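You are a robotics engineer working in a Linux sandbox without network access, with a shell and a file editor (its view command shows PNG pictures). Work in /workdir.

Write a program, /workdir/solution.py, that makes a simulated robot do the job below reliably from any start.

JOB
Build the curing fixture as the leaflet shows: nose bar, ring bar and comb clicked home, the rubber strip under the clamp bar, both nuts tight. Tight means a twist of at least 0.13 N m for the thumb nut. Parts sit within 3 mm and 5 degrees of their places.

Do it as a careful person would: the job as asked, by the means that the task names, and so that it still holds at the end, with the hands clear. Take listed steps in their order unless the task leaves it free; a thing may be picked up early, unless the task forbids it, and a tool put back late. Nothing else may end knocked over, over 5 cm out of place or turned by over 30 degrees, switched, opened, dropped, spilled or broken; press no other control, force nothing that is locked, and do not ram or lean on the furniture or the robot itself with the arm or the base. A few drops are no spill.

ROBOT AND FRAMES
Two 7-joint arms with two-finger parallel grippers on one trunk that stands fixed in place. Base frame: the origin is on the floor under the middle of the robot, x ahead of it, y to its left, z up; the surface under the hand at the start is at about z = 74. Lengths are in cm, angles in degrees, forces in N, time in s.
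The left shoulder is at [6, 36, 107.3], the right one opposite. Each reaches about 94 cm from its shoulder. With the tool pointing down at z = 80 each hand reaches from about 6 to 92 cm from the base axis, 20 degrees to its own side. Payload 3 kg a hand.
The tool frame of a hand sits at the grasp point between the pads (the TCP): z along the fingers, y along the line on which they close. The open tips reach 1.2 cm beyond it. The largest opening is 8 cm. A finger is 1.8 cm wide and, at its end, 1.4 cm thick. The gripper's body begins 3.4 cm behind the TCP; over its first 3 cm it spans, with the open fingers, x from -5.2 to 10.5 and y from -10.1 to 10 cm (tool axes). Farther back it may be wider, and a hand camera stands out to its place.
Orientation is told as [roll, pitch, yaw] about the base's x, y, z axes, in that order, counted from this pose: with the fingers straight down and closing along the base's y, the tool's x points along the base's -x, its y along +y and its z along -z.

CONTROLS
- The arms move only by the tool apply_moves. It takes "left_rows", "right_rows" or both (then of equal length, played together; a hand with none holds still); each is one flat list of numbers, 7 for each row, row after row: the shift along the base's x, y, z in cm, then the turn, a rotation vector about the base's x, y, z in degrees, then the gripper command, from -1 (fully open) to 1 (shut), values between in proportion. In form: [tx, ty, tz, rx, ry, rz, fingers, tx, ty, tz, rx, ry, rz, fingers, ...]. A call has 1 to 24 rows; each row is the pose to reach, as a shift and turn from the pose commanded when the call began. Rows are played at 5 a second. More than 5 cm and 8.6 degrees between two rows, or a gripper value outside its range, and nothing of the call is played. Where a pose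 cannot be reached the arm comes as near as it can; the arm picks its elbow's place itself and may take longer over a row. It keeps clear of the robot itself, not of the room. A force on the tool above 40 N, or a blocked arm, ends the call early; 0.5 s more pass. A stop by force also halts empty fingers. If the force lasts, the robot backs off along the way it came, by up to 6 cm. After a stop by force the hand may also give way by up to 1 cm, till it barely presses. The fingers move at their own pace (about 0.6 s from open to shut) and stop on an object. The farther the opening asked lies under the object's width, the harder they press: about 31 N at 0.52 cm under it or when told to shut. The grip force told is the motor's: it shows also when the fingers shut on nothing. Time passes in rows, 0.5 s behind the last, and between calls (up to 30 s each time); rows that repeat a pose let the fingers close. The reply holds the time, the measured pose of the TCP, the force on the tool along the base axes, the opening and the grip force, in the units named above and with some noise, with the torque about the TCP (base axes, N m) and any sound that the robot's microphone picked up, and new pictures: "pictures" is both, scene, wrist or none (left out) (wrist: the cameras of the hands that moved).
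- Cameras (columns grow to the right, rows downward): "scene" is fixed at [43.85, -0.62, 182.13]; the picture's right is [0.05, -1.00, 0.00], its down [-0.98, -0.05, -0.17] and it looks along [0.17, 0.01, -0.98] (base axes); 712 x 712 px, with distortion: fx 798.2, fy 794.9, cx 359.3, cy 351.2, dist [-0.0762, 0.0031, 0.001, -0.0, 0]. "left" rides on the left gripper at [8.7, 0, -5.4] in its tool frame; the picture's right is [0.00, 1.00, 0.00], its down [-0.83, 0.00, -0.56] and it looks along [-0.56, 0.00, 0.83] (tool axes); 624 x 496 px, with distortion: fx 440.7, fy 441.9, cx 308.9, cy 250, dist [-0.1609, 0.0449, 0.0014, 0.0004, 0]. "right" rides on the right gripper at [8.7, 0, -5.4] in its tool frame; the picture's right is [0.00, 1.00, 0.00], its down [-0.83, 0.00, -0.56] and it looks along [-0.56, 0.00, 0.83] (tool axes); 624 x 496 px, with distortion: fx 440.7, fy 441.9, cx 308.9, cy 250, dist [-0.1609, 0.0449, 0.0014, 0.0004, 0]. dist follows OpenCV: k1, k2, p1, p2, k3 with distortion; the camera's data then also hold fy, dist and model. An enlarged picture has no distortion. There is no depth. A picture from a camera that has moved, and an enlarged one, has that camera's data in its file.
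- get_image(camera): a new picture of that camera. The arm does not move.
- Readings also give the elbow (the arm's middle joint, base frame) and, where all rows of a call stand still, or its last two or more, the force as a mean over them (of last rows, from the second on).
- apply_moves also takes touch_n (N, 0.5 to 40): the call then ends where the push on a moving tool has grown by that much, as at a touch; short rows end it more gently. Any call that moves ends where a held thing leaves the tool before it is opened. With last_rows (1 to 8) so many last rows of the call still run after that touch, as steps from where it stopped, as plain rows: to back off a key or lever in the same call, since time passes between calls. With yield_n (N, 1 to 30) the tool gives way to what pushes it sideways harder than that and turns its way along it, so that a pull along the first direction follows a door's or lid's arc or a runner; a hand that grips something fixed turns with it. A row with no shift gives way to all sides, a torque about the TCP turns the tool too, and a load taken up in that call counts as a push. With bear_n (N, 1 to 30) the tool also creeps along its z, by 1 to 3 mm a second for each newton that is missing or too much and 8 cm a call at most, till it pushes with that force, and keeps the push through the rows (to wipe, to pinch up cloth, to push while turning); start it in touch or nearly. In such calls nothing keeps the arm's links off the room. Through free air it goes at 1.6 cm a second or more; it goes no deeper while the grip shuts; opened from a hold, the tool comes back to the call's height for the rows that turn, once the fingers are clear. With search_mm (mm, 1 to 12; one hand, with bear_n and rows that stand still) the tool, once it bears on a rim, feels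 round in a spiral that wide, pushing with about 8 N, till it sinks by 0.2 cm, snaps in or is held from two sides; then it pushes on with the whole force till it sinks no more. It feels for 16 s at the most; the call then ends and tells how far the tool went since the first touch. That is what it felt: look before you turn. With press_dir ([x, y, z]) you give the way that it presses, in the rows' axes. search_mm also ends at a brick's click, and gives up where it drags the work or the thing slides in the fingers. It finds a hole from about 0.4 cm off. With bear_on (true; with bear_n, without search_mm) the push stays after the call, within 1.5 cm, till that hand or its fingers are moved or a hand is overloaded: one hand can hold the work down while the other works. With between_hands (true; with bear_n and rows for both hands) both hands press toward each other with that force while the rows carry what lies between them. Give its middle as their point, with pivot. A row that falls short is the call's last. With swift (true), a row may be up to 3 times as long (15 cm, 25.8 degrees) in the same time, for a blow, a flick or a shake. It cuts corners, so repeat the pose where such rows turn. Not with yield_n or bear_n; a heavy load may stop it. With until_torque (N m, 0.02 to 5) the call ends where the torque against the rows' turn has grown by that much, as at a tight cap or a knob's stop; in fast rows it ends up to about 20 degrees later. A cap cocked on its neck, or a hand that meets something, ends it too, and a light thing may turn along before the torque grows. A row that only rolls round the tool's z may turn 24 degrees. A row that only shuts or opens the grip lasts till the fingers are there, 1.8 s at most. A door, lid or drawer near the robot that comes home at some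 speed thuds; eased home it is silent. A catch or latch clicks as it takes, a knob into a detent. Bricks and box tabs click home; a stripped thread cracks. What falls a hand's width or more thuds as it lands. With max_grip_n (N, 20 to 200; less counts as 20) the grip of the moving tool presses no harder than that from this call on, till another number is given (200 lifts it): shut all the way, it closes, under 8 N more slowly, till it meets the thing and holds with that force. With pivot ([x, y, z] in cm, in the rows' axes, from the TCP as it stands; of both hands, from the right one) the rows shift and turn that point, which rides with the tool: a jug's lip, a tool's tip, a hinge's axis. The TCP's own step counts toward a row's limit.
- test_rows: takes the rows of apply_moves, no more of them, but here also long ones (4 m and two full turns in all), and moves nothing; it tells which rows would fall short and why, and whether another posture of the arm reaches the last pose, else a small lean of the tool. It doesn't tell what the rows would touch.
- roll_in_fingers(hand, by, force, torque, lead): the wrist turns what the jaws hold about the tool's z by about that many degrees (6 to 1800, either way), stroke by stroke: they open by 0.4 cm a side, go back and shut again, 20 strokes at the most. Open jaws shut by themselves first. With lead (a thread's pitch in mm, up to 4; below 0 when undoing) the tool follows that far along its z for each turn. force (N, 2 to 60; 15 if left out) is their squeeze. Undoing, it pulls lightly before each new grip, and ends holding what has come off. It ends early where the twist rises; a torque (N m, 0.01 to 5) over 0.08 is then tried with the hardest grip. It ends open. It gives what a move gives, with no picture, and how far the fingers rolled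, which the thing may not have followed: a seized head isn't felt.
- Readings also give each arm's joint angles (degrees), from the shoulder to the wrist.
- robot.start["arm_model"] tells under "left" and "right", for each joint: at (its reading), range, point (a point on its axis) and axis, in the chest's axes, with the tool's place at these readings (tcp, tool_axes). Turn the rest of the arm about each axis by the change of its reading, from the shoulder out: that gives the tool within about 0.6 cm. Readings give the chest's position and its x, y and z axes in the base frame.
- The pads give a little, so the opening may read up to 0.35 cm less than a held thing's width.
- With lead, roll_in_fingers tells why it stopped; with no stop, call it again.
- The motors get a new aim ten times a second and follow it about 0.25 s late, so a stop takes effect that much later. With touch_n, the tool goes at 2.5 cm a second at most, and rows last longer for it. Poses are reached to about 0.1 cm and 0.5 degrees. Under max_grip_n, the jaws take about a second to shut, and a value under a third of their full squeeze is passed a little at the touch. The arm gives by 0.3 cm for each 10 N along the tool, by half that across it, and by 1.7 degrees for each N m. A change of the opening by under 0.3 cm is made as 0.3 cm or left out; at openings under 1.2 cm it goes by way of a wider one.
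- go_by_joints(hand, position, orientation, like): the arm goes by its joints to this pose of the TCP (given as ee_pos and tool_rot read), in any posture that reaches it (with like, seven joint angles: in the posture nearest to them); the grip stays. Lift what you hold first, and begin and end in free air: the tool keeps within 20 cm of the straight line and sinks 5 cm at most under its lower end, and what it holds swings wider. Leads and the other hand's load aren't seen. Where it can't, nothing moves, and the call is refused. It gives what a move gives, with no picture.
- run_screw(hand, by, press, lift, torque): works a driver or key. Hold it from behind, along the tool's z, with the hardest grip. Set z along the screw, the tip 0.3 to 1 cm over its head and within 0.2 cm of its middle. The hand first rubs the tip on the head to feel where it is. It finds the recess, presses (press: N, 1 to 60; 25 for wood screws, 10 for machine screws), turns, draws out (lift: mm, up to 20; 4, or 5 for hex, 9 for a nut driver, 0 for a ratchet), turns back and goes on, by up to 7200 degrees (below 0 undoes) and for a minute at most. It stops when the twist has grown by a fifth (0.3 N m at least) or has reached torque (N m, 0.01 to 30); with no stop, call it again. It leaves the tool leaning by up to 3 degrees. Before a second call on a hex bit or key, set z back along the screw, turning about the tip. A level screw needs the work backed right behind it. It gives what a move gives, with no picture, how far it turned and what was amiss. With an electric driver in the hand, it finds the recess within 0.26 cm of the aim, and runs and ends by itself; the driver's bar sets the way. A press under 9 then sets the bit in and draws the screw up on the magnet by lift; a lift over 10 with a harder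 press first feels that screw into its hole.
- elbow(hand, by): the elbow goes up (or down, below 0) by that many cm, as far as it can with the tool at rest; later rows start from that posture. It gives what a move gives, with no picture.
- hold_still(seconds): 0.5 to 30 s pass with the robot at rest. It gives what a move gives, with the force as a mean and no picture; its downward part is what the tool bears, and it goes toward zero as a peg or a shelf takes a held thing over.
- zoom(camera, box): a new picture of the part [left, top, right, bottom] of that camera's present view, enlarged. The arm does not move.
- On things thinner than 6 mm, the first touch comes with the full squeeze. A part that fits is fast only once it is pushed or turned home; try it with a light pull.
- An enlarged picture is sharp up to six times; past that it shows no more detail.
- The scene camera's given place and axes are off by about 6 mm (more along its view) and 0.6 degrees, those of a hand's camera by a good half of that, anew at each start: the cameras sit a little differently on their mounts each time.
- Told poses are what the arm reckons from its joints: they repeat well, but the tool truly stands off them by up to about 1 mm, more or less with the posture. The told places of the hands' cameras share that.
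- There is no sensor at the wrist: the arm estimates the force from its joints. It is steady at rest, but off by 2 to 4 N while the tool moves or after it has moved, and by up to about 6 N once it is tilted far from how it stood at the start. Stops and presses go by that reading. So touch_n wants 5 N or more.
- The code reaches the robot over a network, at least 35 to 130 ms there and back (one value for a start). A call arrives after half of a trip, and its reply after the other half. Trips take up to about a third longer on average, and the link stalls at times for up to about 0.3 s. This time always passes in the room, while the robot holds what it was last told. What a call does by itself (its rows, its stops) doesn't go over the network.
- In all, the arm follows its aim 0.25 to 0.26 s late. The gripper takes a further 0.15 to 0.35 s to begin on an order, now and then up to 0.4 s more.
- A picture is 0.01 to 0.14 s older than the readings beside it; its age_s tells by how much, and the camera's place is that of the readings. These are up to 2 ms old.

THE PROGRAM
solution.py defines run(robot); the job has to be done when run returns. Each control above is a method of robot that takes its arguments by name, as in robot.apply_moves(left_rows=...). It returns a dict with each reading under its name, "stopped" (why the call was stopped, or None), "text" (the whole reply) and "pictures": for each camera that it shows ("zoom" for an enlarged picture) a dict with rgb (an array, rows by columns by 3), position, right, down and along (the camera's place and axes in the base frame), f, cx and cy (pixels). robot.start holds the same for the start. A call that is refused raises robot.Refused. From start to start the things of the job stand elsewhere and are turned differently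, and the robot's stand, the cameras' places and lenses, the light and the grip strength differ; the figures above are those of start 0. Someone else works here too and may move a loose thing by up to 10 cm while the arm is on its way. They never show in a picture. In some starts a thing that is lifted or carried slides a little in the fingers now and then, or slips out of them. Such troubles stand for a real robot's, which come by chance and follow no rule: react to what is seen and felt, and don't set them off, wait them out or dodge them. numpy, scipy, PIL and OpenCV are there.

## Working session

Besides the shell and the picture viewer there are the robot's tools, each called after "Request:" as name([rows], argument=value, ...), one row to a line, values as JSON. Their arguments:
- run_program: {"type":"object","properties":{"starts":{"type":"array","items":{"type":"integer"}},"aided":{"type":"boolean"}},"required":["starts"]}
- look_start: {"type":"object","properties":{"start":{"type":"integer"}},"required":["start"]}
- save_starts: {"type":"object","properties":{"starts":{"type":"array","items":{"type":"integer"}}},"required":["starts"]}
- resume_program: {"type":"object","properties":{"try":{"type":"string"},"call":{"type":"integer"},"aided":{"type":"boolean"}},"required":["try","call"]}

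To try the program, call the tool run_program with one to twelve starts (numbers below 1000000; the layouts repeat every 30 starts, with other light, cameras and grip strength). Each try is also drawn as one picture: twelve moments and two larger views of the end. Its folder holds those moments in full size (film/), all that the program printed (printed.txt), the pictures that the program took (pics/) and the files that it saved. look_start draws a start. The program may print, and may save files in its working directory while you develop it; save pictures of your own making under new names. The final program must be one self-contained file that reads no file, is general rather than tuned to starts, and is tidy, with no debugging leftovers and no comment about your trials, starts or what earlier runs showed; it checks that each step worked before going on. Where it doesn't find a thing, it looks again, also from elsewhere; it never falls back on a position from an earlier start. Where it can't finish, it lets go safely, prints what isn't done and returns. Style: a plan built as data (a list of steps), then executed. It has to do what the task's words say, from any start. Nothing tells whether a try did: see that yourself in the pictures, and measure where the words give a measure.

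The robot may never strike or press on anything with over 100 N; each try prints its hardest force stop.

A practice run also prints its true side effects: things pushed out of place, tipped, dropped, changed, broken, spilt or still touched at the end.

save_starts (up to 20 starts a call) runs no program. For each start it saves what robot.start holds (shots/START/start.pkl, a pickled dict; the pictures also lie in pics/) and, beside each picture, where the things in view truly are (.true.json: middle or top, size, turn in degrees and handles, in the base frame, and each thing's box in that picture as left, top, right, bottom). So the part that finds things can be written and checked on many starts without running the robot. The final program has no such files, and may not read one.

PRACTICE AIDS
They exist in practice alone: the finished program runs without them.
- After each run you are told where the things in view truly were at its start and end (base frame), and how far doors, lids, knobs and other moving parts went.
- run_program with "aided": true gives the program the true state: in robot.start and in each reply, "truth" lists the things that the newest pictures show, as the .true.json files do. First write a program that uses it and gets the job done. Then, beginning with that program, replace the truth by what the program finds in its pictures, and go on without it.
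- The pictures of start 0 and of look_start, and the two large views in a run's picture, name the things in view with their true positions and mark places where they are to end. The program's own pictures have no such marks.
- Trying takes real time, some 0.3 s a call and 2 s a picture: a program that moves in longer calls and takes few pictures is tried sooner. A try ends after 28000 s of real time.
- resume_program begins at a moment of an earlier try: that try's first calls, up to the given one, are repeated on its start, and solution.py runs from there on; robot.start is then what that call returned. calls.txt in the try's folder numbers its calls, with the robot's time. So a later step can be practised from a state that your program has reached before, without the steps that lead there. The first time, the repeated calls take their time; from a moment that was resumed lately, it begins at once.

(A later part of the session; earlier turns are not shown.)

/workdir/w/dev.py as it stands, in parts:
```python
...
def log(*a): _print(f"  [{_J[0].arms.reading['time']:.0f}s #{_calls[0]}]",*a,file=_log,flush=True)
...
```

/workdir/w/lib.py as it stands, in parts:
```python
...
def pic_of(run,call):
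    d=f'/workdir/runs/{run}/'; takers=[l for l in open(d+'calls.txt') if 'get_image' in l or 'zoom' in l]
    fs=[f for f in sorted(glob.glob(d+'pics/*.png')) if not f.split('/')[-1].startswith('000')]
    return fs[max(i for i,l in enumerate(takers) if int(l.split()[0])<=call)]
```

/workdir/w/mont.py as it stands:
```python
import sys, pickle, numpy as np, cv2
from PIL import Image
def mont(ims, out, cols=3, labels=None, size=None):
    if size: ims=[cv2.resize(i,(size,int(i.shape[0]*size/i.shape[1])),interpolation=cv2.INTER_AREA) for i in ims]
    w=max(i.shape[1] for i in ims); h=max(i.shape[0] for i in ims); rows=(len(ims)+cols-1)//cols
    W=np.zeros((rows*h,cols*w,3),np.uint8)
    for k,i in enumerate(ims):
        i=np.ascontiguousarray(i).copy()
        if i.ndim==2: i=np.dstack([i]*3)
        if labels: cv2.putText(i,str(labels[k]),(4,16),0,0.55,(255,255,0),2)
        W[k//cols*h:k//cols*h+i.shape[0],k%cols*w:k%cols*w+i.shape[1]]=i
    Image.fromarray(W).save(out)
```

Request:
run_program(starts=[311,312,313,314,315,316,317,318,319,320,321,322])

```text
start 311: the program ran to its end; ended at 1036 s after 536 calls; force stops 0; side effects: none; picture: runs/057_start311/film.png
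truly, at the start (base frame, cm): fixture plate middle [49.2, -18.4, 76.6], turned -99.0 degrees; rubber strip middle [61.7, 4.6, 74.4], turned -4.0 degrees; clamp bar middle [63.4, -9.2, 74.4], turned 62.0 degrees; slotted nose bar middle [68.6, -36.3, 74.4], turned -124.0 degrees; brass ring bar middle [54.6, 10.9, 74.4], turned 137.0 degrees; cord comb middle [50.4, -44.0, 74.5], turned 53.0 degrees; thumb nut middle [62.8, -19.8, 74.7], turned -175.0 degrees; thumb nut middle [73.8, -20.7, 74.7], turned 62.0 degrees; blue connector middle [64.0, 28.0, 77.2], turned -90.0 degrees; beige connector middle [64.0, 31.2, 77.2], turned -90.0 degrees; blue connector middle [64.0, 34.4, 77.2], turned -90.0 degrees; teal connector middle [64.0, 37.6, 77.2], turned -90.0 degrees; connector rack middle [64.0, 36.0, 74.8], turned -90.0 degrees
truly, at the end (base frame, cm): fixture plate middle [46.3, -2.1, 76.6], turned 177.0 degrees; rubber strip middle [46.6, 2.6, 77.1], turned -4.0 degrees; clamp bar middle [46.5, 2.5, 77.9], turned -4.0 degrees; slotted nose bar middle [46.0, -6.9, 77.2], turned 177.0 degrees; brass ring bar middle [46.2, -3.7, 77.2], turned -3.0 degrees; cord comb middle [46.4, -0.8, 77.7], turned -3.0 degrees; thumb nut middle [42.4, 2.8, 79.0], turned 108.0 degrees; thumb nut middle [50.7, 2.3, 79.0], turned -51.0 degrees; blue connector middle [64.0, 28.0, 77.2], turned -90.0 degrees; connector rack middle [64.0, 36.0, 74.8], turned -90.0 degrees; leaflet middle [90.1, -21.2, 87.3], turned -85.0 degrees
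[130s #76]   BALK nose bar right
[1036s #536] The fixture is built.

start 312: the program ran to its end; ended at 1086 s after 543 calls; force stops 0; side effects: none; picture: runs/057_start312/film.png
truly, at the start (base frame, cm): fixture plate middle [56.6, -9.9, 76.6], turned -107.0 degrees; rubber strip middle [56.5, 6.4, 74.4], turned 159.0 degrees; clamp bar middle [71.0, 9.6, 74.4], turned 80.0 degrees; slotted nose bar middle [71.8, -22.7, 74.4], turned -16.0 degrees; brass ring bar middle [58.7, -1.0, 74.4], turned -179.0 degrees; cord comb middle [70.6, -10.9, 74.5], turned -96.0 degrees; thumb nut middle [65.7, -33.8, 74.7], turned -25.0 degrees; thumb nut middle [77.0, -30.0, 74.7], turned -95.0 degrees; blue connector middle [69.0, 28.0, 77.2], turned -90.0 degrees; beige connector middle [69.0, 31.2, 77.2], turned -90.0 degrees; blue connector middle [69.0, 34.4, 77.2], turned -90.0 degrees; teal connector middle [69.0, 37.6, 77.2], turned -90.0 degrees; connector rack middle [69.0, 36.0, 74.8], turned -90.0 degrees; beige connector middle [69.0, 40.8, 77.2], turned -90.0 degrees; teal connector middle [69.0, 44.0, 77.2], turned -90.0 degrees
truly, at the end (base frame, cm): fixture plate middle [45.7, -6.5, 76.6], turned 178.0 degrees; rubber strip middle [45.9, -1.8, 77.1], turned 178.0 degrees; clamp bar middle [45.9, -1.8, 77.9], turned 178.0 degrees; slotted nose bar middle [45.5, -11.3, 77.2], turned -2.0 degrees; brass ring bar middle [45.6, -8.1, 77.2], turned 178.0 degrees; cord comb middle [45.7, -5.1, 77.7], turned 178.0 degrees; thumb nut middle [50.0, -1.9, 79.0], turned -142.0 degrees; thumb nut middle [41.6, -1.6, 79.0], turned -131.0 degrees; teal connector middle [69.0, 37.6, 77.2], turned -90.0 degrees; blue connector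 middle [69.0, 34.4, 77.2], turned -90.0 degrees; beige connector middle [69.0, 31.2, 77.2], turned -90.0 degrees; blue connector middle [69.0, 28.0, 77.2], turned -90.0 degrees; connector rack middle [69.0, 36.0, 74.8], turned -90.0 degrees
[353s #239]   BALK clamp bar left
[1086s #543] The fixture is built.

start 313: the program ran to its end; ended at 1206 s after 591 calls; force stops 0; side effects: none; picture: runs/057_start313/film.png
truly, at the start (base frame, cm): fixture plate middle [67.3, -7.2, 76.6], turned 125.0 degrees; rubber strip middle [58.1, 10.2, 74.4], turned 138.0 degrees; clamp bar middle [40.5, -0.2, 74.4], turned 12.0 degrees; slotted nose bar middle [55.9, -39.5, 74.4], turned 96.0 degrees; brass ring bar middle [52.2, -7.1, 74.4], turned 127.0 degrees; cord comb middle [50.0, -34.0, 74.5], turned 100.0 degrees; thumb nut middle [59.0, -20.8, 74.7], turned -51.0 degrees; thumb nut middle [64.6, -18.5, 74.7], turned -11.0 degrees; blue connector middle [64.0, 28.0, 77.2], turned -90.0 degrees; beige connector middle [64.0, 31.2, 77.2], turned -90.0 degrees; blue connector middle [64.0, 34.4, 77.2], turned -90.0 degrees; teal connector middle [64.0, 37.6, 77.2], turned -90.0 degrees; connector rack middle [64.0, 36.0, 74.8], turned -90.0 degrees; beige connector middle [64.0, 40.8, 77.2], turned -90.0 degrees; holder knob middle [73.5, 40.0, 75.4], turned -90.0 degrees; teal connector middle [64.0, 44.0, 77.2], turned -90.0 degrees
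truly, at the end (base frame, cm): fixture plate middle [54.3, -2.8, 76.6], turned -12.0 degrees; rubber strip middle [53.3, -7.5, 77.1], turned 168.0 degrees; clamp bar middle [53.3, -7.4, 77.9], turned 168.0 degrees; slotted nose bar middle [55.3, 1.9, 77.2], turned -12.0 degrees; brass ring bar middle [54.6, -1.2, 77.2], turned 168.0 degrees; cord comb middle [54.0, -4.2, 77.7], turned -12.0 degrees; thumb nut middle [57.4, -8.3, 79.0], turned 167.0 degrees; thumb nut middle [49.2, -6.6, 79.0], turned -80.0 degrees; teal connector middle [64.0, 37.6, 77.2], turned -90.0 degrees; blue connector middle [64.0, 34.4, 77.2], turned -90.0 degrees; beige connector middle [64.0, 40.8, 77.2], turned -90.0 degrees; beige connector middle [64.0, 31.2, 77.2], turned -90.0 degrees; teal connector middle [64.0, 44.0, 77.2], turned -90.0 degrees; blue connector middle [64.0, 28.0, 77.2], turned -90.0 degrees; connector rack middle [64.0, 36.0, 74.8], turned -90.0 degrees; holder knob middle [73.5, 40.0, 75.4], turned -90.0 degrees
[450s #290]   BALK thumb nut right
[1206s #591] The fixture is built.

start 314: the program ran to its end; ended at 1235 s after 597 calls; force stops 0; side effects: none; picture: runs/057_start314/film.png
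truly, at the start (base frame, cm): fixture plate middle [69.8, -4.0, 76.6], turned -70.0 degrees; rubber strip middle [61.8, 22.8, 74.4], turned 7.0 degrees; clamp bar middle [76.1, 16.1, 74.4], turned -82.0 degrees; slotted nose bar middle [48.0, -24.5, 74.4], turned -104.0 degrees; brass ring bar middle [58.1, 13.3, 74.4], turned -124.0 degrees; cord comb middle [51.3, -2.4, 74.5], turned 16.0 degrees; thumb nut middle [59.1, -30.7, 74.7], turned -59.0 degrees; thumb nut middle [70.7, -18.3, 74.7], turned -166.0 degrees; blue connector middle [69.0, 38.0, 77.2], turned -90.0 degrees; beige connector middle [69.0, 41.2, 77.2], turned -90.0 degrees; blue connector middle [69.0, 44.4, 77.2], turned -90.0 degrees; teal connector middle [69.0, 47.6, 77.2], turned -90.0 degrees; connector rack middle [69.0, 46.0, 74.8], turned -90.0 degrees; beige connector middle [69.0, 50.8, 77.2], turned -90.0 degrees; teal connector middle [69.0, 54.0, 77.2], turned -90.0 degrees; holder knob middle [78.5, 50.0, 75.4], turned -90.0 degrees
truly, at the end (base frame, cm): fixture plate middle [45.6, 8.9, 76.6], turned -10.0 degrees; rubber strip middle [44.8, 4.2, 77.1], turned -10.0 degrees; clamp bar middle [44.8, 4.3, 77.9], turned -10.0 degrees; slotted nose bar middle [46.4, 13.7, 77.2], turned -10.0 degrees; brass ring bar middle [45.9, 10.5, 77.2], turned -10.0 degrees; cord comb middle [45.4, 7.6, 77.7], turned 170.0 degrees; thumb nut middle [48.9, 3.6, 79.0], turned 162.0 degrees; thumb nut middle [40.7, 5.0, 79.0], turned 128.0 degrees; blue connector middle [69.0, 38.0, 77.2], turned -90.0 degrees; beige connector middle [69.0, 41.2, 77.2], turned -90.0 degrees; connector rack middle [69.0, 46.0, 74.8], turned -90.0 degrees
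[348s #219]  push clamp bar ('clamp bar', array([-5.94, -0.85]), 'left', '(75.95,15.72,74.40 h98.2)', '(70.01,14.87,74.40 h98.2)')
[372s #232]  push clamp bar ('clamp bar', array([-1.5 ,  9.89]), 'left', '(80.93,12.44,74.40 h98.6)', '(79.43,22.33,74.40 h98.6)')
[487s #308]   BALK thumb nut right
[1235s #597] The fixture is built.

start 315: the program ran to its end; ended at 397 s after 188 calls; force stops 0; side effects: none; picture: runs/057_start315/film.png
truly, at the start (base frame, cm): fixture plate middle [70.7, -20.7, 76.6], turned -2.0 degrees; rubber strip middle [56.1, 0.6, 74.4], turned 10.0 degrees; clamp bar middle [77.0, 12.8, 74.4], turned 131.0 degrees; slotted nose bar middle [77.8, -33.8, 74.4], turned 74.0 degrees; brass ring bar middle [76.0, -2.6, 74.4], turned -127.0 degrees; cord comb middle [67.0, -32.3, 74.5], turned -40.0 degrees; thumb nut middle [73.4, -11.4, 74.7], turned -162.0 degrees; thumb nut middle [51.5, -30.1, 74.7], turned -165.0 degrees; blue connector middle [69.0, 28.0, 77.2], turned -90.0 degrees; beige connector middle [69.0, 31.2, 77.2], turned -90.0 degrees; blue connector middle [69.0, 34.4, 77.2], turned -90.0 degrees; teal connector middle [69.0, 37.6, 77.2], turned -90.0 degrees; connector rack middle [69.0, 36.0, 74.8], turned -90.0 degrees; beige connector middle [69.0, 40.8, 77.2], turned -90.0 degrees
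truly, at the end (base frame, cm): fixture plate middle [49.1, 0.1, 76.6], turned 0.0 degrees; rubber strip middle [57.3, -16.3, 74.4], turned 60.0 degrees; clamp bar middle [77.0, 12.8, 74.4], turned 131.0 degrees; slotted nose bar middle [83.9, -25.9, 74.4], turned 67.0 degrees; brass ring bar middle [76.0, -2.6, 74.4], turned -127.0 degrees; cord comb middle [67.0, -32.3, 74.5], turned -40.0 degrees; thumb nut middle [73.4, -11.4, 74.7], turned -162.0 degrees; thumb nut middle [51.5, -30.1, 74.7], turned -165.0 degrees; teal connector middle [69.0, 37.6, 77.2], turned -90.0 degrees; blue connector middle [69.0, 34.4, 77.2], turned -90.0 degrees; beige connector middle [69.0, 31.2, 77.2], turned -90.0 degrees; connector rack middle [69.0, 36.0, 74.8], turned -90.0 degrees; holder knob middle [78.5, 40.0, 75.4], turned -90.0 degrees
[151s #85]   the right hand shut to 0.0 cm on a part of 2.0 cm
[168s #94]  push nose bar ('nose bar', array([-0.72,  5.96]), 'right', '(83.08,-31.15,74.45 h71.9)', '(82.35,-25.20,74.45 h71.9)')
[194s #107]  push nose bar None
[194s #107]   the fingers do not get at the nose bar
[213s #115]  push nose bar None
[213s #115]   the fingers do not get at the nose bar
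[233s #123]  push nose bar None
[233s #123]   the fingers do not get at the nose bar
[254s #131]  push nose bar None
[254s #131]   the fingers do not get at the nose bar
[276s #139]  push nose bar None
[276s #139]   the fingers do not get at the nose bar
[295s #147]  push nose bar None
[295s #147]   the fingers do not get at the nose bar
[313s #155]  push nose bar None
[313s #155]   the fingers do not get at the nose bar
[332s #163]  push nose bar None
[332s #163]   the fingers do not get at the nose bar
[352s #171]  push nose bar None
[352s #171]   the fingers do not get at the nose bar
[372s #179]  push nose bar None
[372s #179]   the fingers do not get at the nose bar
[391s #187]  push nose bar None
[391s #187]   the fingers do not get at the nose bar
[397s #188] Stopped: the fingers do not get at the nose bar. Not done: lay the nose bar on its pins; click the nose bar home; lay the ring bar on its pins; click the ring bar home; stand the comb in its pocket; click the comb home; lay the rubber strip over the studs; lay the clamp bar on the strip; set the first nut on its stud; run the first nut down; set the second nut on its stud; run the second nut down; tighten the first nut; tighten the second nut; try the first nut again; make sure that all catches still hold; take the hands clear

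start 316: the program ran to its end; ended at 1107 s after 536 calls; force stops 0; side effects: none; picture: runs/057_start316/film.png
truly, at the start (base frame, cm): fixture plate middle [62.3, -7.5, 76.6], turned 153.0 degrees; rubber strip middle [54.4, 20.9, 74.4], turned 58.0 degrees; clamp bar middle [65.5, 19.9, 74.4], turned -111.0 degrees; slotted nose bar middle [40.3, -18.4, 74.4], turned 30.0 degrees; brass ring bar middle [64.0, 7.2, 74.4], turned -9.0 degrees; cord comb middle [52.1, -25.8, 74.5], turned -30.0 degrees; thumb nut middle [68.0, -31.4, 74.7], turned 163.0 degrees; thumb nut middle [56.6, -19.8, 74.7], turned -83.0 degrees; blue connector middle [59.0, 38.0, 77.2], turned -90.0 degrees; beige connector middle [59.0, 41.2, 77.2], turned -90.0 degrees; blue connector middle [59.0, 44.4, 77.2], turned -90.0 degrees; teal connector middle [59.0, 47.6, 77.2], turned -90.0 degrees; connector rack middle [59.0, 46.0, 74.8], turned -90.0 degrees; beige connector middle [59.0, 50.8, 77.2], turned -90.0 degrees; holder knob middle [68.5, 50.0, 75.4], turned -90.0 degrees; leaflet middle [85.2, 2.6, 87.3], turned -92.0 degrees
truly, at the end (base frame, cm): fixture plate middle [47.2, 0.7, 76.6], turned -11.0 degrees; rubber strip middle [46.3, -3.9, 77.1], turned 169.0 degrees; clamp bar middle [46.4, -3.9, 77.9], turned -11.0 degrees; slotted nose bar middle [48.1, 5.5, 77.2], turned 169.0 degrees; brass ring bar middle [47.5, 2.3, 77.2], turned -11.0 degrees; cord comb middle [46.9, -0.6, 77.7], turned -11.0 degrees; thumb nut middle [50.4, -4.7, 79.0], turned 7.0 degrees; thumb nut middle [42.2, -3.1, 79.0], turned -144.0 degrees; blue connector middle [59.0, 38.0, 77.2], turned -90.0 degrees; beige connector middle [59.0, 41.2, 77.2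], turned -90.0 degrees; connector rack middle [59.0, 46.0, 74.8], turned -90.0 degrees
[154s #83]   BALK nose bar left
[253s #163]   the right hand shut to 0.0 cm on a part of 1.8 cm
[1107s #536] The fixture is built.

start 317: the program ran to its end; ended at 1189 s after 618 calls; force stops 0; side effects: none; picture: runs/057_start317/film.png
truly, at the start (base frame, cm): fixture plate middle [61.1, 2.6, 76.6], turned -176.0 degrees; rubber strip middle [57.5, 19.2, 74.4], turned 28.0 degrees; clamp bar middle [63.0, 25.9, 74.4], turned 10.0 degrees; slotted nose bar middle [42.6, 22.1, 74.4], turned -147.0 degrees; brass ring bar middle [41.2, 8.0, 74.4], turned -75.0 degrees; cord comb middle [53.4, -11.2, 74.5], turned -13.0 degrees; thumb nut middle [61.9, -8.7, 74.7], turned -65.0 degrees; thumb nut middle [51.8, 1.3, 74.7], turned 78.0 degrees; blue connector middle [59.0, 48.0, 77.2], turned -90.0 degrees; beige connector middle [59.0, 51.2, 77.2], turned -90.0 degrees; blue connector middle [59.0, 54.4, 77.2], turned -90.0 degrees; teal connector middle [59.0, 57.6, 77.2], turned -90.0 degrees; connector rack middle [59.0, 56.0, 74.8], turned -90.0 degrees
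truly, at the end (base frame, cm): fixture plate middle [51.7, 2.8, 76.6], turned 177.0 degrees; rubber strip middle [52.0, 7.5, 77.1], turned 178.0 degrees; clamp bar middle [52.0, 7.5, 77.9], turned -2.0 degrees; slotted nose bar middle [51.5, -2.0, 77.2], turned 177.0 degrees; brass ring bar middle [51.6, 1.2, 77.2], turned 177.0 degrees; cord comb middle [51.8, 4.2, 77.7], turned -3.0 degrees; thumb nut middle [47.7, 7.7, 79.0], turned 122.0 degrees; thumb nut middle [56.1, 7.3, 79.0], turned -74.0 degrees; blue connector middle [59.0, 48.0, 77.2], turned -90.0 degrees; beige connector middle [59.0, 51.2, 77.2], turned -90.0 degrees; connector rack middle [59.0, 56.0, 74.8], turned -90.0 degrees; leaflet middle [84.3, 9.9, 87.3], turned -100.0 degrees
[190s #123]   the ring bar slipped out of the right hand
[216s #139]   the ring bar slipped out of the left hand
[353s #228]   BALK comb right
[494s #332]   the thumb nut slipped out of the right hand
[1189s #618] The fixture is built.

start 318: the program ran to its end; ended at 1323 s after 697 calls; force stops 0; side effects: none; picture: runs/057_start318/film.png
truly, at the start (base frame, cm): fixture plate middle [59.5, 4.7, 76.6], turned 62.0 degrees; rubber strip middle [60.0, 28.4, 74.4], turned 126.0 degrees; clamp bar middle [75.4, 26.5, 74.4], turned 157.0 degrees; slotted nose bar middle [46.2, 1.2, 74.4], turned 77.0 degrees; brass ring bar middle [63.1, 18.6, 74.4], turned -161.0 degrees; cord comb middle [55.3, -12.6, 74.5], turned 19.0 degrees; thumb nut middle [43.8, 18.5, 74.7], turned -77.0 degrees; thumb nut middle [62.8, -17.4, 74.7], turned -161.0 degrees; blue connector middle [59.0, 43.0, 77.2], turned -90.0 degrees; beige connector middle [59.0, 46.2, 77.2], turned -90.0 degrees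; blue connector middle [59.0, 49.4, 77.2], turned -90.0 degrees; teal connector middle [59.0, 52.6, 77.2], turned -90.0 degrees; connector rack middle [59.0, 51.0, 74.8], turned -90.0 degrees; beige connector middle [59.0, 55.8, 77.2], turned -90.0 degrees; teal connector middle [59.0, 59.0, 77.2], turned -90.0 degrees; holder knob middle [68.5, 55.0, 75.4], turned -90.0 degrees
truly, at the end (base frame, cm): fixture plate middle [56.8, -0.5, 76.6], turned -177.0 degrees; rubber strip middle [56.6, 4.2, 77.1], turned -177.0 degrees; clamp bar middle [56.6, 4.2, 77.9], turned -177.0 degrees; slotted nose bar middle [57.1, -5.3, 77.2], turned -177.0 degrees; brass ring bar middle [56.9, -2.1, 77.2], turned -177.0 degrees; cord comb middle [56.8, 0.9, 77.7], turned 3.0 degrees; thumb nut middle [52.4, 3.9, 79.0], turned 1.0 degrees; thumb nut middle [60.8, 4.4, 79.0], turned 67.0 degrees; polishing holder middle [62.0, 71.0, 77.2], turned -90.0 degrees
[152s #85]   the nose bar slipped out of the left hand
[236s #142]   the ring bar slipped out of the left hand
[408s #263]   BALK rubber strip left
[494s #323]   the thumb nut slipped out of the right hand
[1323s #697] The fixture is built.

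start 319: the program ran to its end; ended at 1375 s after 681 calls; force stops 0; side effects: none; picture: runs/057_start319/film.png
truly, at the start (base frame, cm): fixture plate middle [78.0, -4.4, 76.6], turned -75.0 degrees; rubber strip middle [56.8, 0.1, 74.4], turned 114.0 degrees; clamp bar middle [79.5, 14.4, 74.4], turned -139.0 degrees; slotted nose bar middle [80.0, -23.6, 74.4], turned -147.0 degrees; brass ring bar middle [65.3, 8.9, 74.4], turned 77.0 degrees; cord comb middle [57.8, -14.1, 74.5], turned -66.0 degrees; thumb nut middle [63.5, -21.7, 74.7], turned -80.0 degrees; thumb nut middle [65.6, -7.0, 74.7], turned -33.0 degrees; blue connector middle [74.0, 38.0, 77.2], turned -90.0 degrees; beige connector middle [74.0, 41.2, 77.2], turned -90.0 degrees; blue connector middle [74.0, 44.4, 77.2], turned -90.0 degrees
truly, at the end (base frame, cm): fixture plate middle [49.9, 3.6, 76.6], turned 176.0 degrees; rubber strip middle [50.2, 8.4, 77.1], turned 177.0 degrees; clamp bar middle [50.2, 8.3, 77.9], turned -4.0 degrees; slotted nose bar middle [49.6, -1.1, 77.2], turned 176.0 degrees; brass ring bar middle [49.8, 2.1, 77.2], turned 176.0 degrees; cord comb middle [50.0, 5.0, 77.7], turned 176.0 degrees; thumb nut middle [54.4, 8.1, 79.0], turned 146.0 degrees; thumb nut middle [46.1, 8.6, 79.0], turned 175.0 degrees; blue connector middle [74.0, 38.0, 77.2], turned -90.0 degrees; beige connector middle [74.0, 41.2, 77.2], turned -90.0 degrees; blue connector middle [74.0, 44.4, 77.2], turned -90.0 degrees; teal connector middle [74.0, 47.6, 77.2], turned -90.0 degrees; beige connector middle [74.0, 50.8, 77.2], turned -90.0 degrees; connector rack middle [74.0, 46.0, 74.8], turned -90.0 degrees; holder knob middle [83.5, 50.0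, 75.4], turned -90.0 degrees
[84s #50]   the plate slipped out of the right hand
[376s #232]   the rubber strip slipped out of the right hand
[427s #252]  trace rubber strip 0.86 0.80 -90 (-0.15,-3.35,0.83 h-6.3) tilt [-0.   -0.03] t029
[461s #260]   the rubber strip slipped out of the left hand
[608s #356]   BALK thumb nut right
[612s #358]   the thumb nut slipped out of the right hand
[1375s #681] The fixture is built.

start 320: the program ran to its end; ended at 1160 s after 592 calls; force stops 0; side effects: none; picture: runs/057_start320/film.png
truly, at the start (base frame, cm): fixture plate middle [63.1, -3.1, 76.6], turned -70.0 degrees; rubber strip middle [68.2, -19.6, 74.4], turned 45.0 degrees; clamp bar middle [72.5, 14.3, 74.4], turned 54.0 degrees; slotted nose bar middle [78.9, -18.6, 74.4], turned -134.0 degrees; brass ring bar middle [50.8, 0.1, 74.4], turned -102.0 degrees; cord comb middle [80.7, -5.8, 74.5], turned 59.0 degrees; thumb nut middle [74.5, 0.6, 74.7], turned -154.0 degrees; thumb nut middle [80.4, 4.3, 74.7], turned -85.0 degrees; blue connector middle [74.0, 38.0, 77.2], turned -90.0 degrees; beige connector middle [74.0, 41.2, 77.2], turned -90.0 degrees; blue connector middle [74.0, 44.4, 77.2], turned -90.0 degrees; teal connector middle [74.0, 47.6, 77.2], turned -90.0 degrees; connector rack middle [74.0, 46.0, 74.8], turned -90.0 degrees; beige connector middle [74.0, 50.8, 77.2], turned -90.0 degrees
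truly, at the end (base frame, cm): fixture plate middle [50.2, -0.8, 76.6], turned 178.0 degrees; rubber strip middle [50.4, 3.9, 77.1], turned -2.0 degrees; clamp bar middle [50.4, 3.9, 77.9], turned 178.0 degrees; slotted nose bar middle [50.0, -5.6, 77.2], turned 178.0 degrees; brass ring bar middle [50.1, -2.4, 77.2], turned 178.0 degrees; cord comb middle [50.3, 0.6, 77.7], turned -2.0 degrees; thumb nut middle [54.6, 3.7, 79.0], turned 177.0 degrees; thumb nut middle [46.2, 4.1, 79.0], turned 114.0 degrees; blue connector middle [74.0, 38.0, 77.2], turned -90.0 degrees; beige connector middle [74.0, 41.2, 77.2], turned -90.0 degrees; blue connector middle [74.0, 44.4, 77.2], turned -90.0 degrees; teal connector middle [74.0, 47.6, 77.2], turned -90.0 degrees; beige connector middle [74.0, 50.8, 77.2], turned -90.0 degrees; connector rack middle [74.0, 46.0, 74.8], turned -90.0 degrees; teal connector middle [74.0, 54.0, 77.2], turned -90.0 degrees; holder knob middle [83.5, 50.0, 75.4], turned -90.0 degrees
[191s #129]   BALK ring bar right
[229s #158]  push comb ('comb', array([-2.56,  1.57]), 'right', '(80.42,-5.88,74.55 h58.5)', '(77.86,-4.31,74.55 h58.5)')
[1160s #592] The fixture is built.

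start 321: the program ran to its end; ended at 1038 s after 493 calls; force stops 0; side effects: none; picture: runs/057_start321/film.png
truly, at the start (base frame, cm): fixture plate middle [63.1, -3.9, 76.6], turned 108.0 degrees; rubber strip middle [63.7, 11.8, 74.4], turned 2.0 degrees; clamp bar middle [76.5, 12.4, 74.4], turned -80.0 degrees; slotted nose bar middle [64.6, -28.0, 74.4], turned -149.0 degrees; brass ring bar middle [68.4, 20.3, 74.4], turned -135.0 degrees; cord comb middle [77.5, -15.8, 74.5], turned 133.0 degrees; thumb nut middle [74.7, -5.9, 74.7], turned 7.0 degrees; thumb nut middle [67.2, -15.2, 74.7], turned -77.0 degrees; blue connector middle [74.0, 38.0, 77.2], turned -90.0 degrees; beige connector middle [74.0, 41.2, 77.2], turned -90.0 degrees
truly, at the end (base frame, cm): fixture plate middle [49.1, -1.6, 76.6], turned -12.0 degrees; rubber strip middle [48.1, -6.3, 77.1], turned -12.0 degrees; clamp bar middle [50.3, -5.0, 77.4], turned -12.0 degrees; slotted nose bar middle [50.1, 3.1, 77.2], turned 168.0 degrees; brass ring bar middle [49.4, 0.0, 77.2], turned -12.0 degrees; cord comb middle [48.8, -3.0, 77.7], turned -12.0 degrees; thumb nut middle [52.2, -7.1, 79.0], turned -25.0 degrees; thumb nut middle [44.0, -5.3, 79.0], turned -24.0 degrees; blue connector middle [74.0, 38.0, 77.2], turned -90.0 degrees; connector rack middle [74.0, 46.0, 74.8], turned -90.0 degrees
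[134s #77]   BALK nose bar right
[138s #79]   the nose bar slipped out of the right hand
[382s #254]   the clamp bar slipped out of the left hand
[1038s #493] The fixture is built.

start 322: the program ran to its end; ended at 1203 s after 588 calls; force stops 1, the hardest at 40 N; side effects: none; picture: runs/057_start322/film.png
truly, at the start (base frame, cm): fixture plate middle [47.4, -18.8, 76.6], turned -102.0 degrees; rubber strip middle [59.2, -16.2, 74.4], turned -107.0 degrees; clamp bar middle [35.9, -1.4, 74.4], turned 56.0 degrees; slotted nose bar middle [57.9, 9.0, 74.4], turned -98.0 degrees; brass ring bar middle [54.7, 20.9, 74.4], turned 54.0 degrees; cord comb middle [50.0, 2.0, 74.5], turned -69.0 degrees; thumb nut middle [44.7, -6.2, 74.7], turned 49.0 degrees; thumb nut middle [60.2, -2.2, 74.7], turned 151.0 degrees; blue connector middle [59.0, 33.0, 77.2], turned -90.0 degrees; beige connector middle [59.0, 36.2, 77.2], turned -90.0 degrees; blue connector middle [59.0, 39.4, 77.2], turned -90.0 degrees; teal connector middle [59.0, 42.6, 77.2], turned -90.0 degrees; connector rack middle [59.0, 41.0, 74.8], turned -90.0 degrees; beige connector middle [59.0, 45.8, 77.2], turned -90.0 degrees
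truly, at the end (base frame, cm): fixture plate middle [48.3, 3.9, 76.6], turned 176.0 degrees; rubber strip middle [48.6, 8.7, 77.1], turned -4.0 degrees; clamp bar middle [48.6, 8.6, 77.9], turned 176.0 degrees; slotted nose bar middle [48.0, -0.9, 77.2], turned 176.0 degrees; brass ring bar middle [48.2, 2.3, 77.2], turned -4.0 degrees; cord comb middle [48.4, 5.3, 77.7], turned -4.0 degrees; thumb nut middle [44.4, 8.9, 79.0], turned 14.0 degrees; thumb nut middle [52.8, 8.4, 79.0], turned 1.0 degrees; beige connector middle [59.0, 36.2, 77.2], turned -90.0 degrees; blue connector middle [59.0, 39.4, 77.2], turned -90.0 degrees; blue connector middle [59.0, 33.0, 77.2], turned -90.0 degrees; teal connector middle [59.0, 42.6, 77.2], turned -90.0 degrees; beige connector middle [59.0, 45.8, 77.2], turned -90.0 degrees; connector rack middle [59.0, 41.0, 74.8], turned -90.0 degrees; teal connector middle [59.0, 49.0, 77.2], turned -90.0 degrees; holder knob middle [68.5, 45.0, 75.4], turned -90.0 degrees
[208s #121]   BALK nose bar right
[1203s #588] The fixture is built.
```

```bash
cd /workdir/runs/057_start321 && sed -n '/lay the clamp/,/set the second/p' log.txt | cut -c1-200 | head -50; cd ../../w; python3 - <<'E'
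from lib import *
import re
L=open('/workdir/runs/057_start321/log.txt').read()
calls=[int(c) for c in re.findall(r'#(\d+)\] seat clamp',L)]+[int(re.findall(r'#(\d+)\] seat thumb',L)[0])]
cv2.imwrite('a.png',np.hstack([cv2.imread(pic_of('057_start321',c)) for c in calls]))
E
```

```text
lay the clamp bar on the strip
  [364s #242] approach clamp bar  left [  0.     0.     1.05   0.    -0.   180.  ] open 3.0 -17 66.2
  [369s #244] sight clamp bar 0 1.00 (76.46,12.45,74.40 h99.9) moved [-0.02 -0.23  0.25] o035
  [376s #251] take left clamp bar w 1.48 pose [  0.13   0.08  -1.03  -0.     0.   179.84] seen-pose [-0.07  0.   -0.07 -0.01  0.4  -0.06] True [0.95, 0.56, 0.95, 0.95] roll 0 stripes 0.0
  [382s #254] apply_moves left {} pos [49.11, -6.52, 82.13] F [0.9, 0.4, -0.6] w 0.0   stopped in row 14 (left hand): the held thing left the tool; the commanded pose is now the
  the clamp bar slipped out of the left hand
  [382s #254] note clamp bar 0 0.00 (49.24,-6.44,74.40 h179.7) False
  [387s #256] look_over 49 -2
  [392s #259] note plate 0 0.79 (49.26,-1.56,76.70 h-0.2) True
  [398s #261] sight plate 0 0.84 (49.33,-1.67,76.70 h-0.1) moved [ 0.07 -0.11  0.08] o036
  [398s #261] seat clamp bar foot 0.76 [0.8]
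  [398s #261] step ended 
set the first nut on its stud
  [398s #261] approach thumb nut  right [  0.     0.     1.05  -0.    -0.   -20.  ] open 3.28 6 56.7
  [404s #263] sight thumb nut 0 0.76 (67.20,-15.11,74.70 h70.0) moved [ 0.05 -0.24  0.  ] o037
  [413s #270] take right thumb nut w 1.77 pose [-0.01 -0.03 -0.93  0.   -0.    0.  ] seen-pose [-0.12  0.    0.09  0.07  0.13  0.  ] True [0.97, 0.97, 0.97, 0.97] roll 0 stripes 0.0
  [419s #275] load thumb nut True [0.94, 0.94] corr [ 0.03 -0.1   0.04 -0.02 -0.04 -0.02] o038
  [419s #275] sight plate 0 0.69 (49.42,-1.59,76.70 h-0.3) moved [ 0.12  0.1  -0.17] o039
  [423s #279] load thumb nut True [0.98, 0.98] corr [-0.01 -0.03 -0.06  0.03 -0.02 -0.02] o040
  [423s #279] sight plate 0 0.71 (49.42,-1.66,76.70 h-0.3) moved [ 0.01 -0.07 -0.32] o041
  [426s #281] lower right (45.10,-6.41,80.47 h-41.9) mouth 0.32
  [428s #282] apply_moves right {'bear_n': 10} pos [45.09, -6.41, 80.41] F [-2.0, -4.0, 8.6] w 1.71   
  [428s #282] lowered to [-0.01  0.01  0.06 -0.22  0.03  0.07]
  [430s #284] note thumb nut 0 0.00 (45.19,-6.30,79.47 h138.0) False
  [433s #287] sight plate 0 0.73 (49.38,-1.76,76.70 h-0.1) moved [-0.04 -0.14  0.1 ] o042
  [433s #287] seat thumb nut foot 2.135 [0.96]
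  [433s #287] step ended 
run the first nut down
  [445s #290] sight plate 0 0.59 (49.35,-1.74,76.70 h0.1) moved [-0.02 -0.03  0.03] o043
  [445s #290] seat thumb nut foot 2.082 [0.9]
  [512s #294] roll_in_fingers left {'hand': 'left', 'by': 1800, 'force': 15, 'torque': 0.1, 'lead': 0.8} pos [44.44, -6.11, 80.56] F [2.6, -0.3, -1.0] w 2.82 1040.0  
  [520s #298] sight plate 0 0.67 (49.03,-1.74,76.70 h-4.6) moved [-0.32 -0.01 -4.77] o044
  [520s #298] seat thumb nut foot 1.888 [0.96]
  [588s #302] roll_in_fingers left {'hand': 'left', 'by': np.float64(1027.8612737321687), 'force': 15, 'torque': 0.1, 'lead': 0.8} pos [44.1, -5.72, 80.44] F [2.5, 0.7, -3.7] w 2.9 1028.0  
  [594s #304] step ended 
set the second nut on its stud
```

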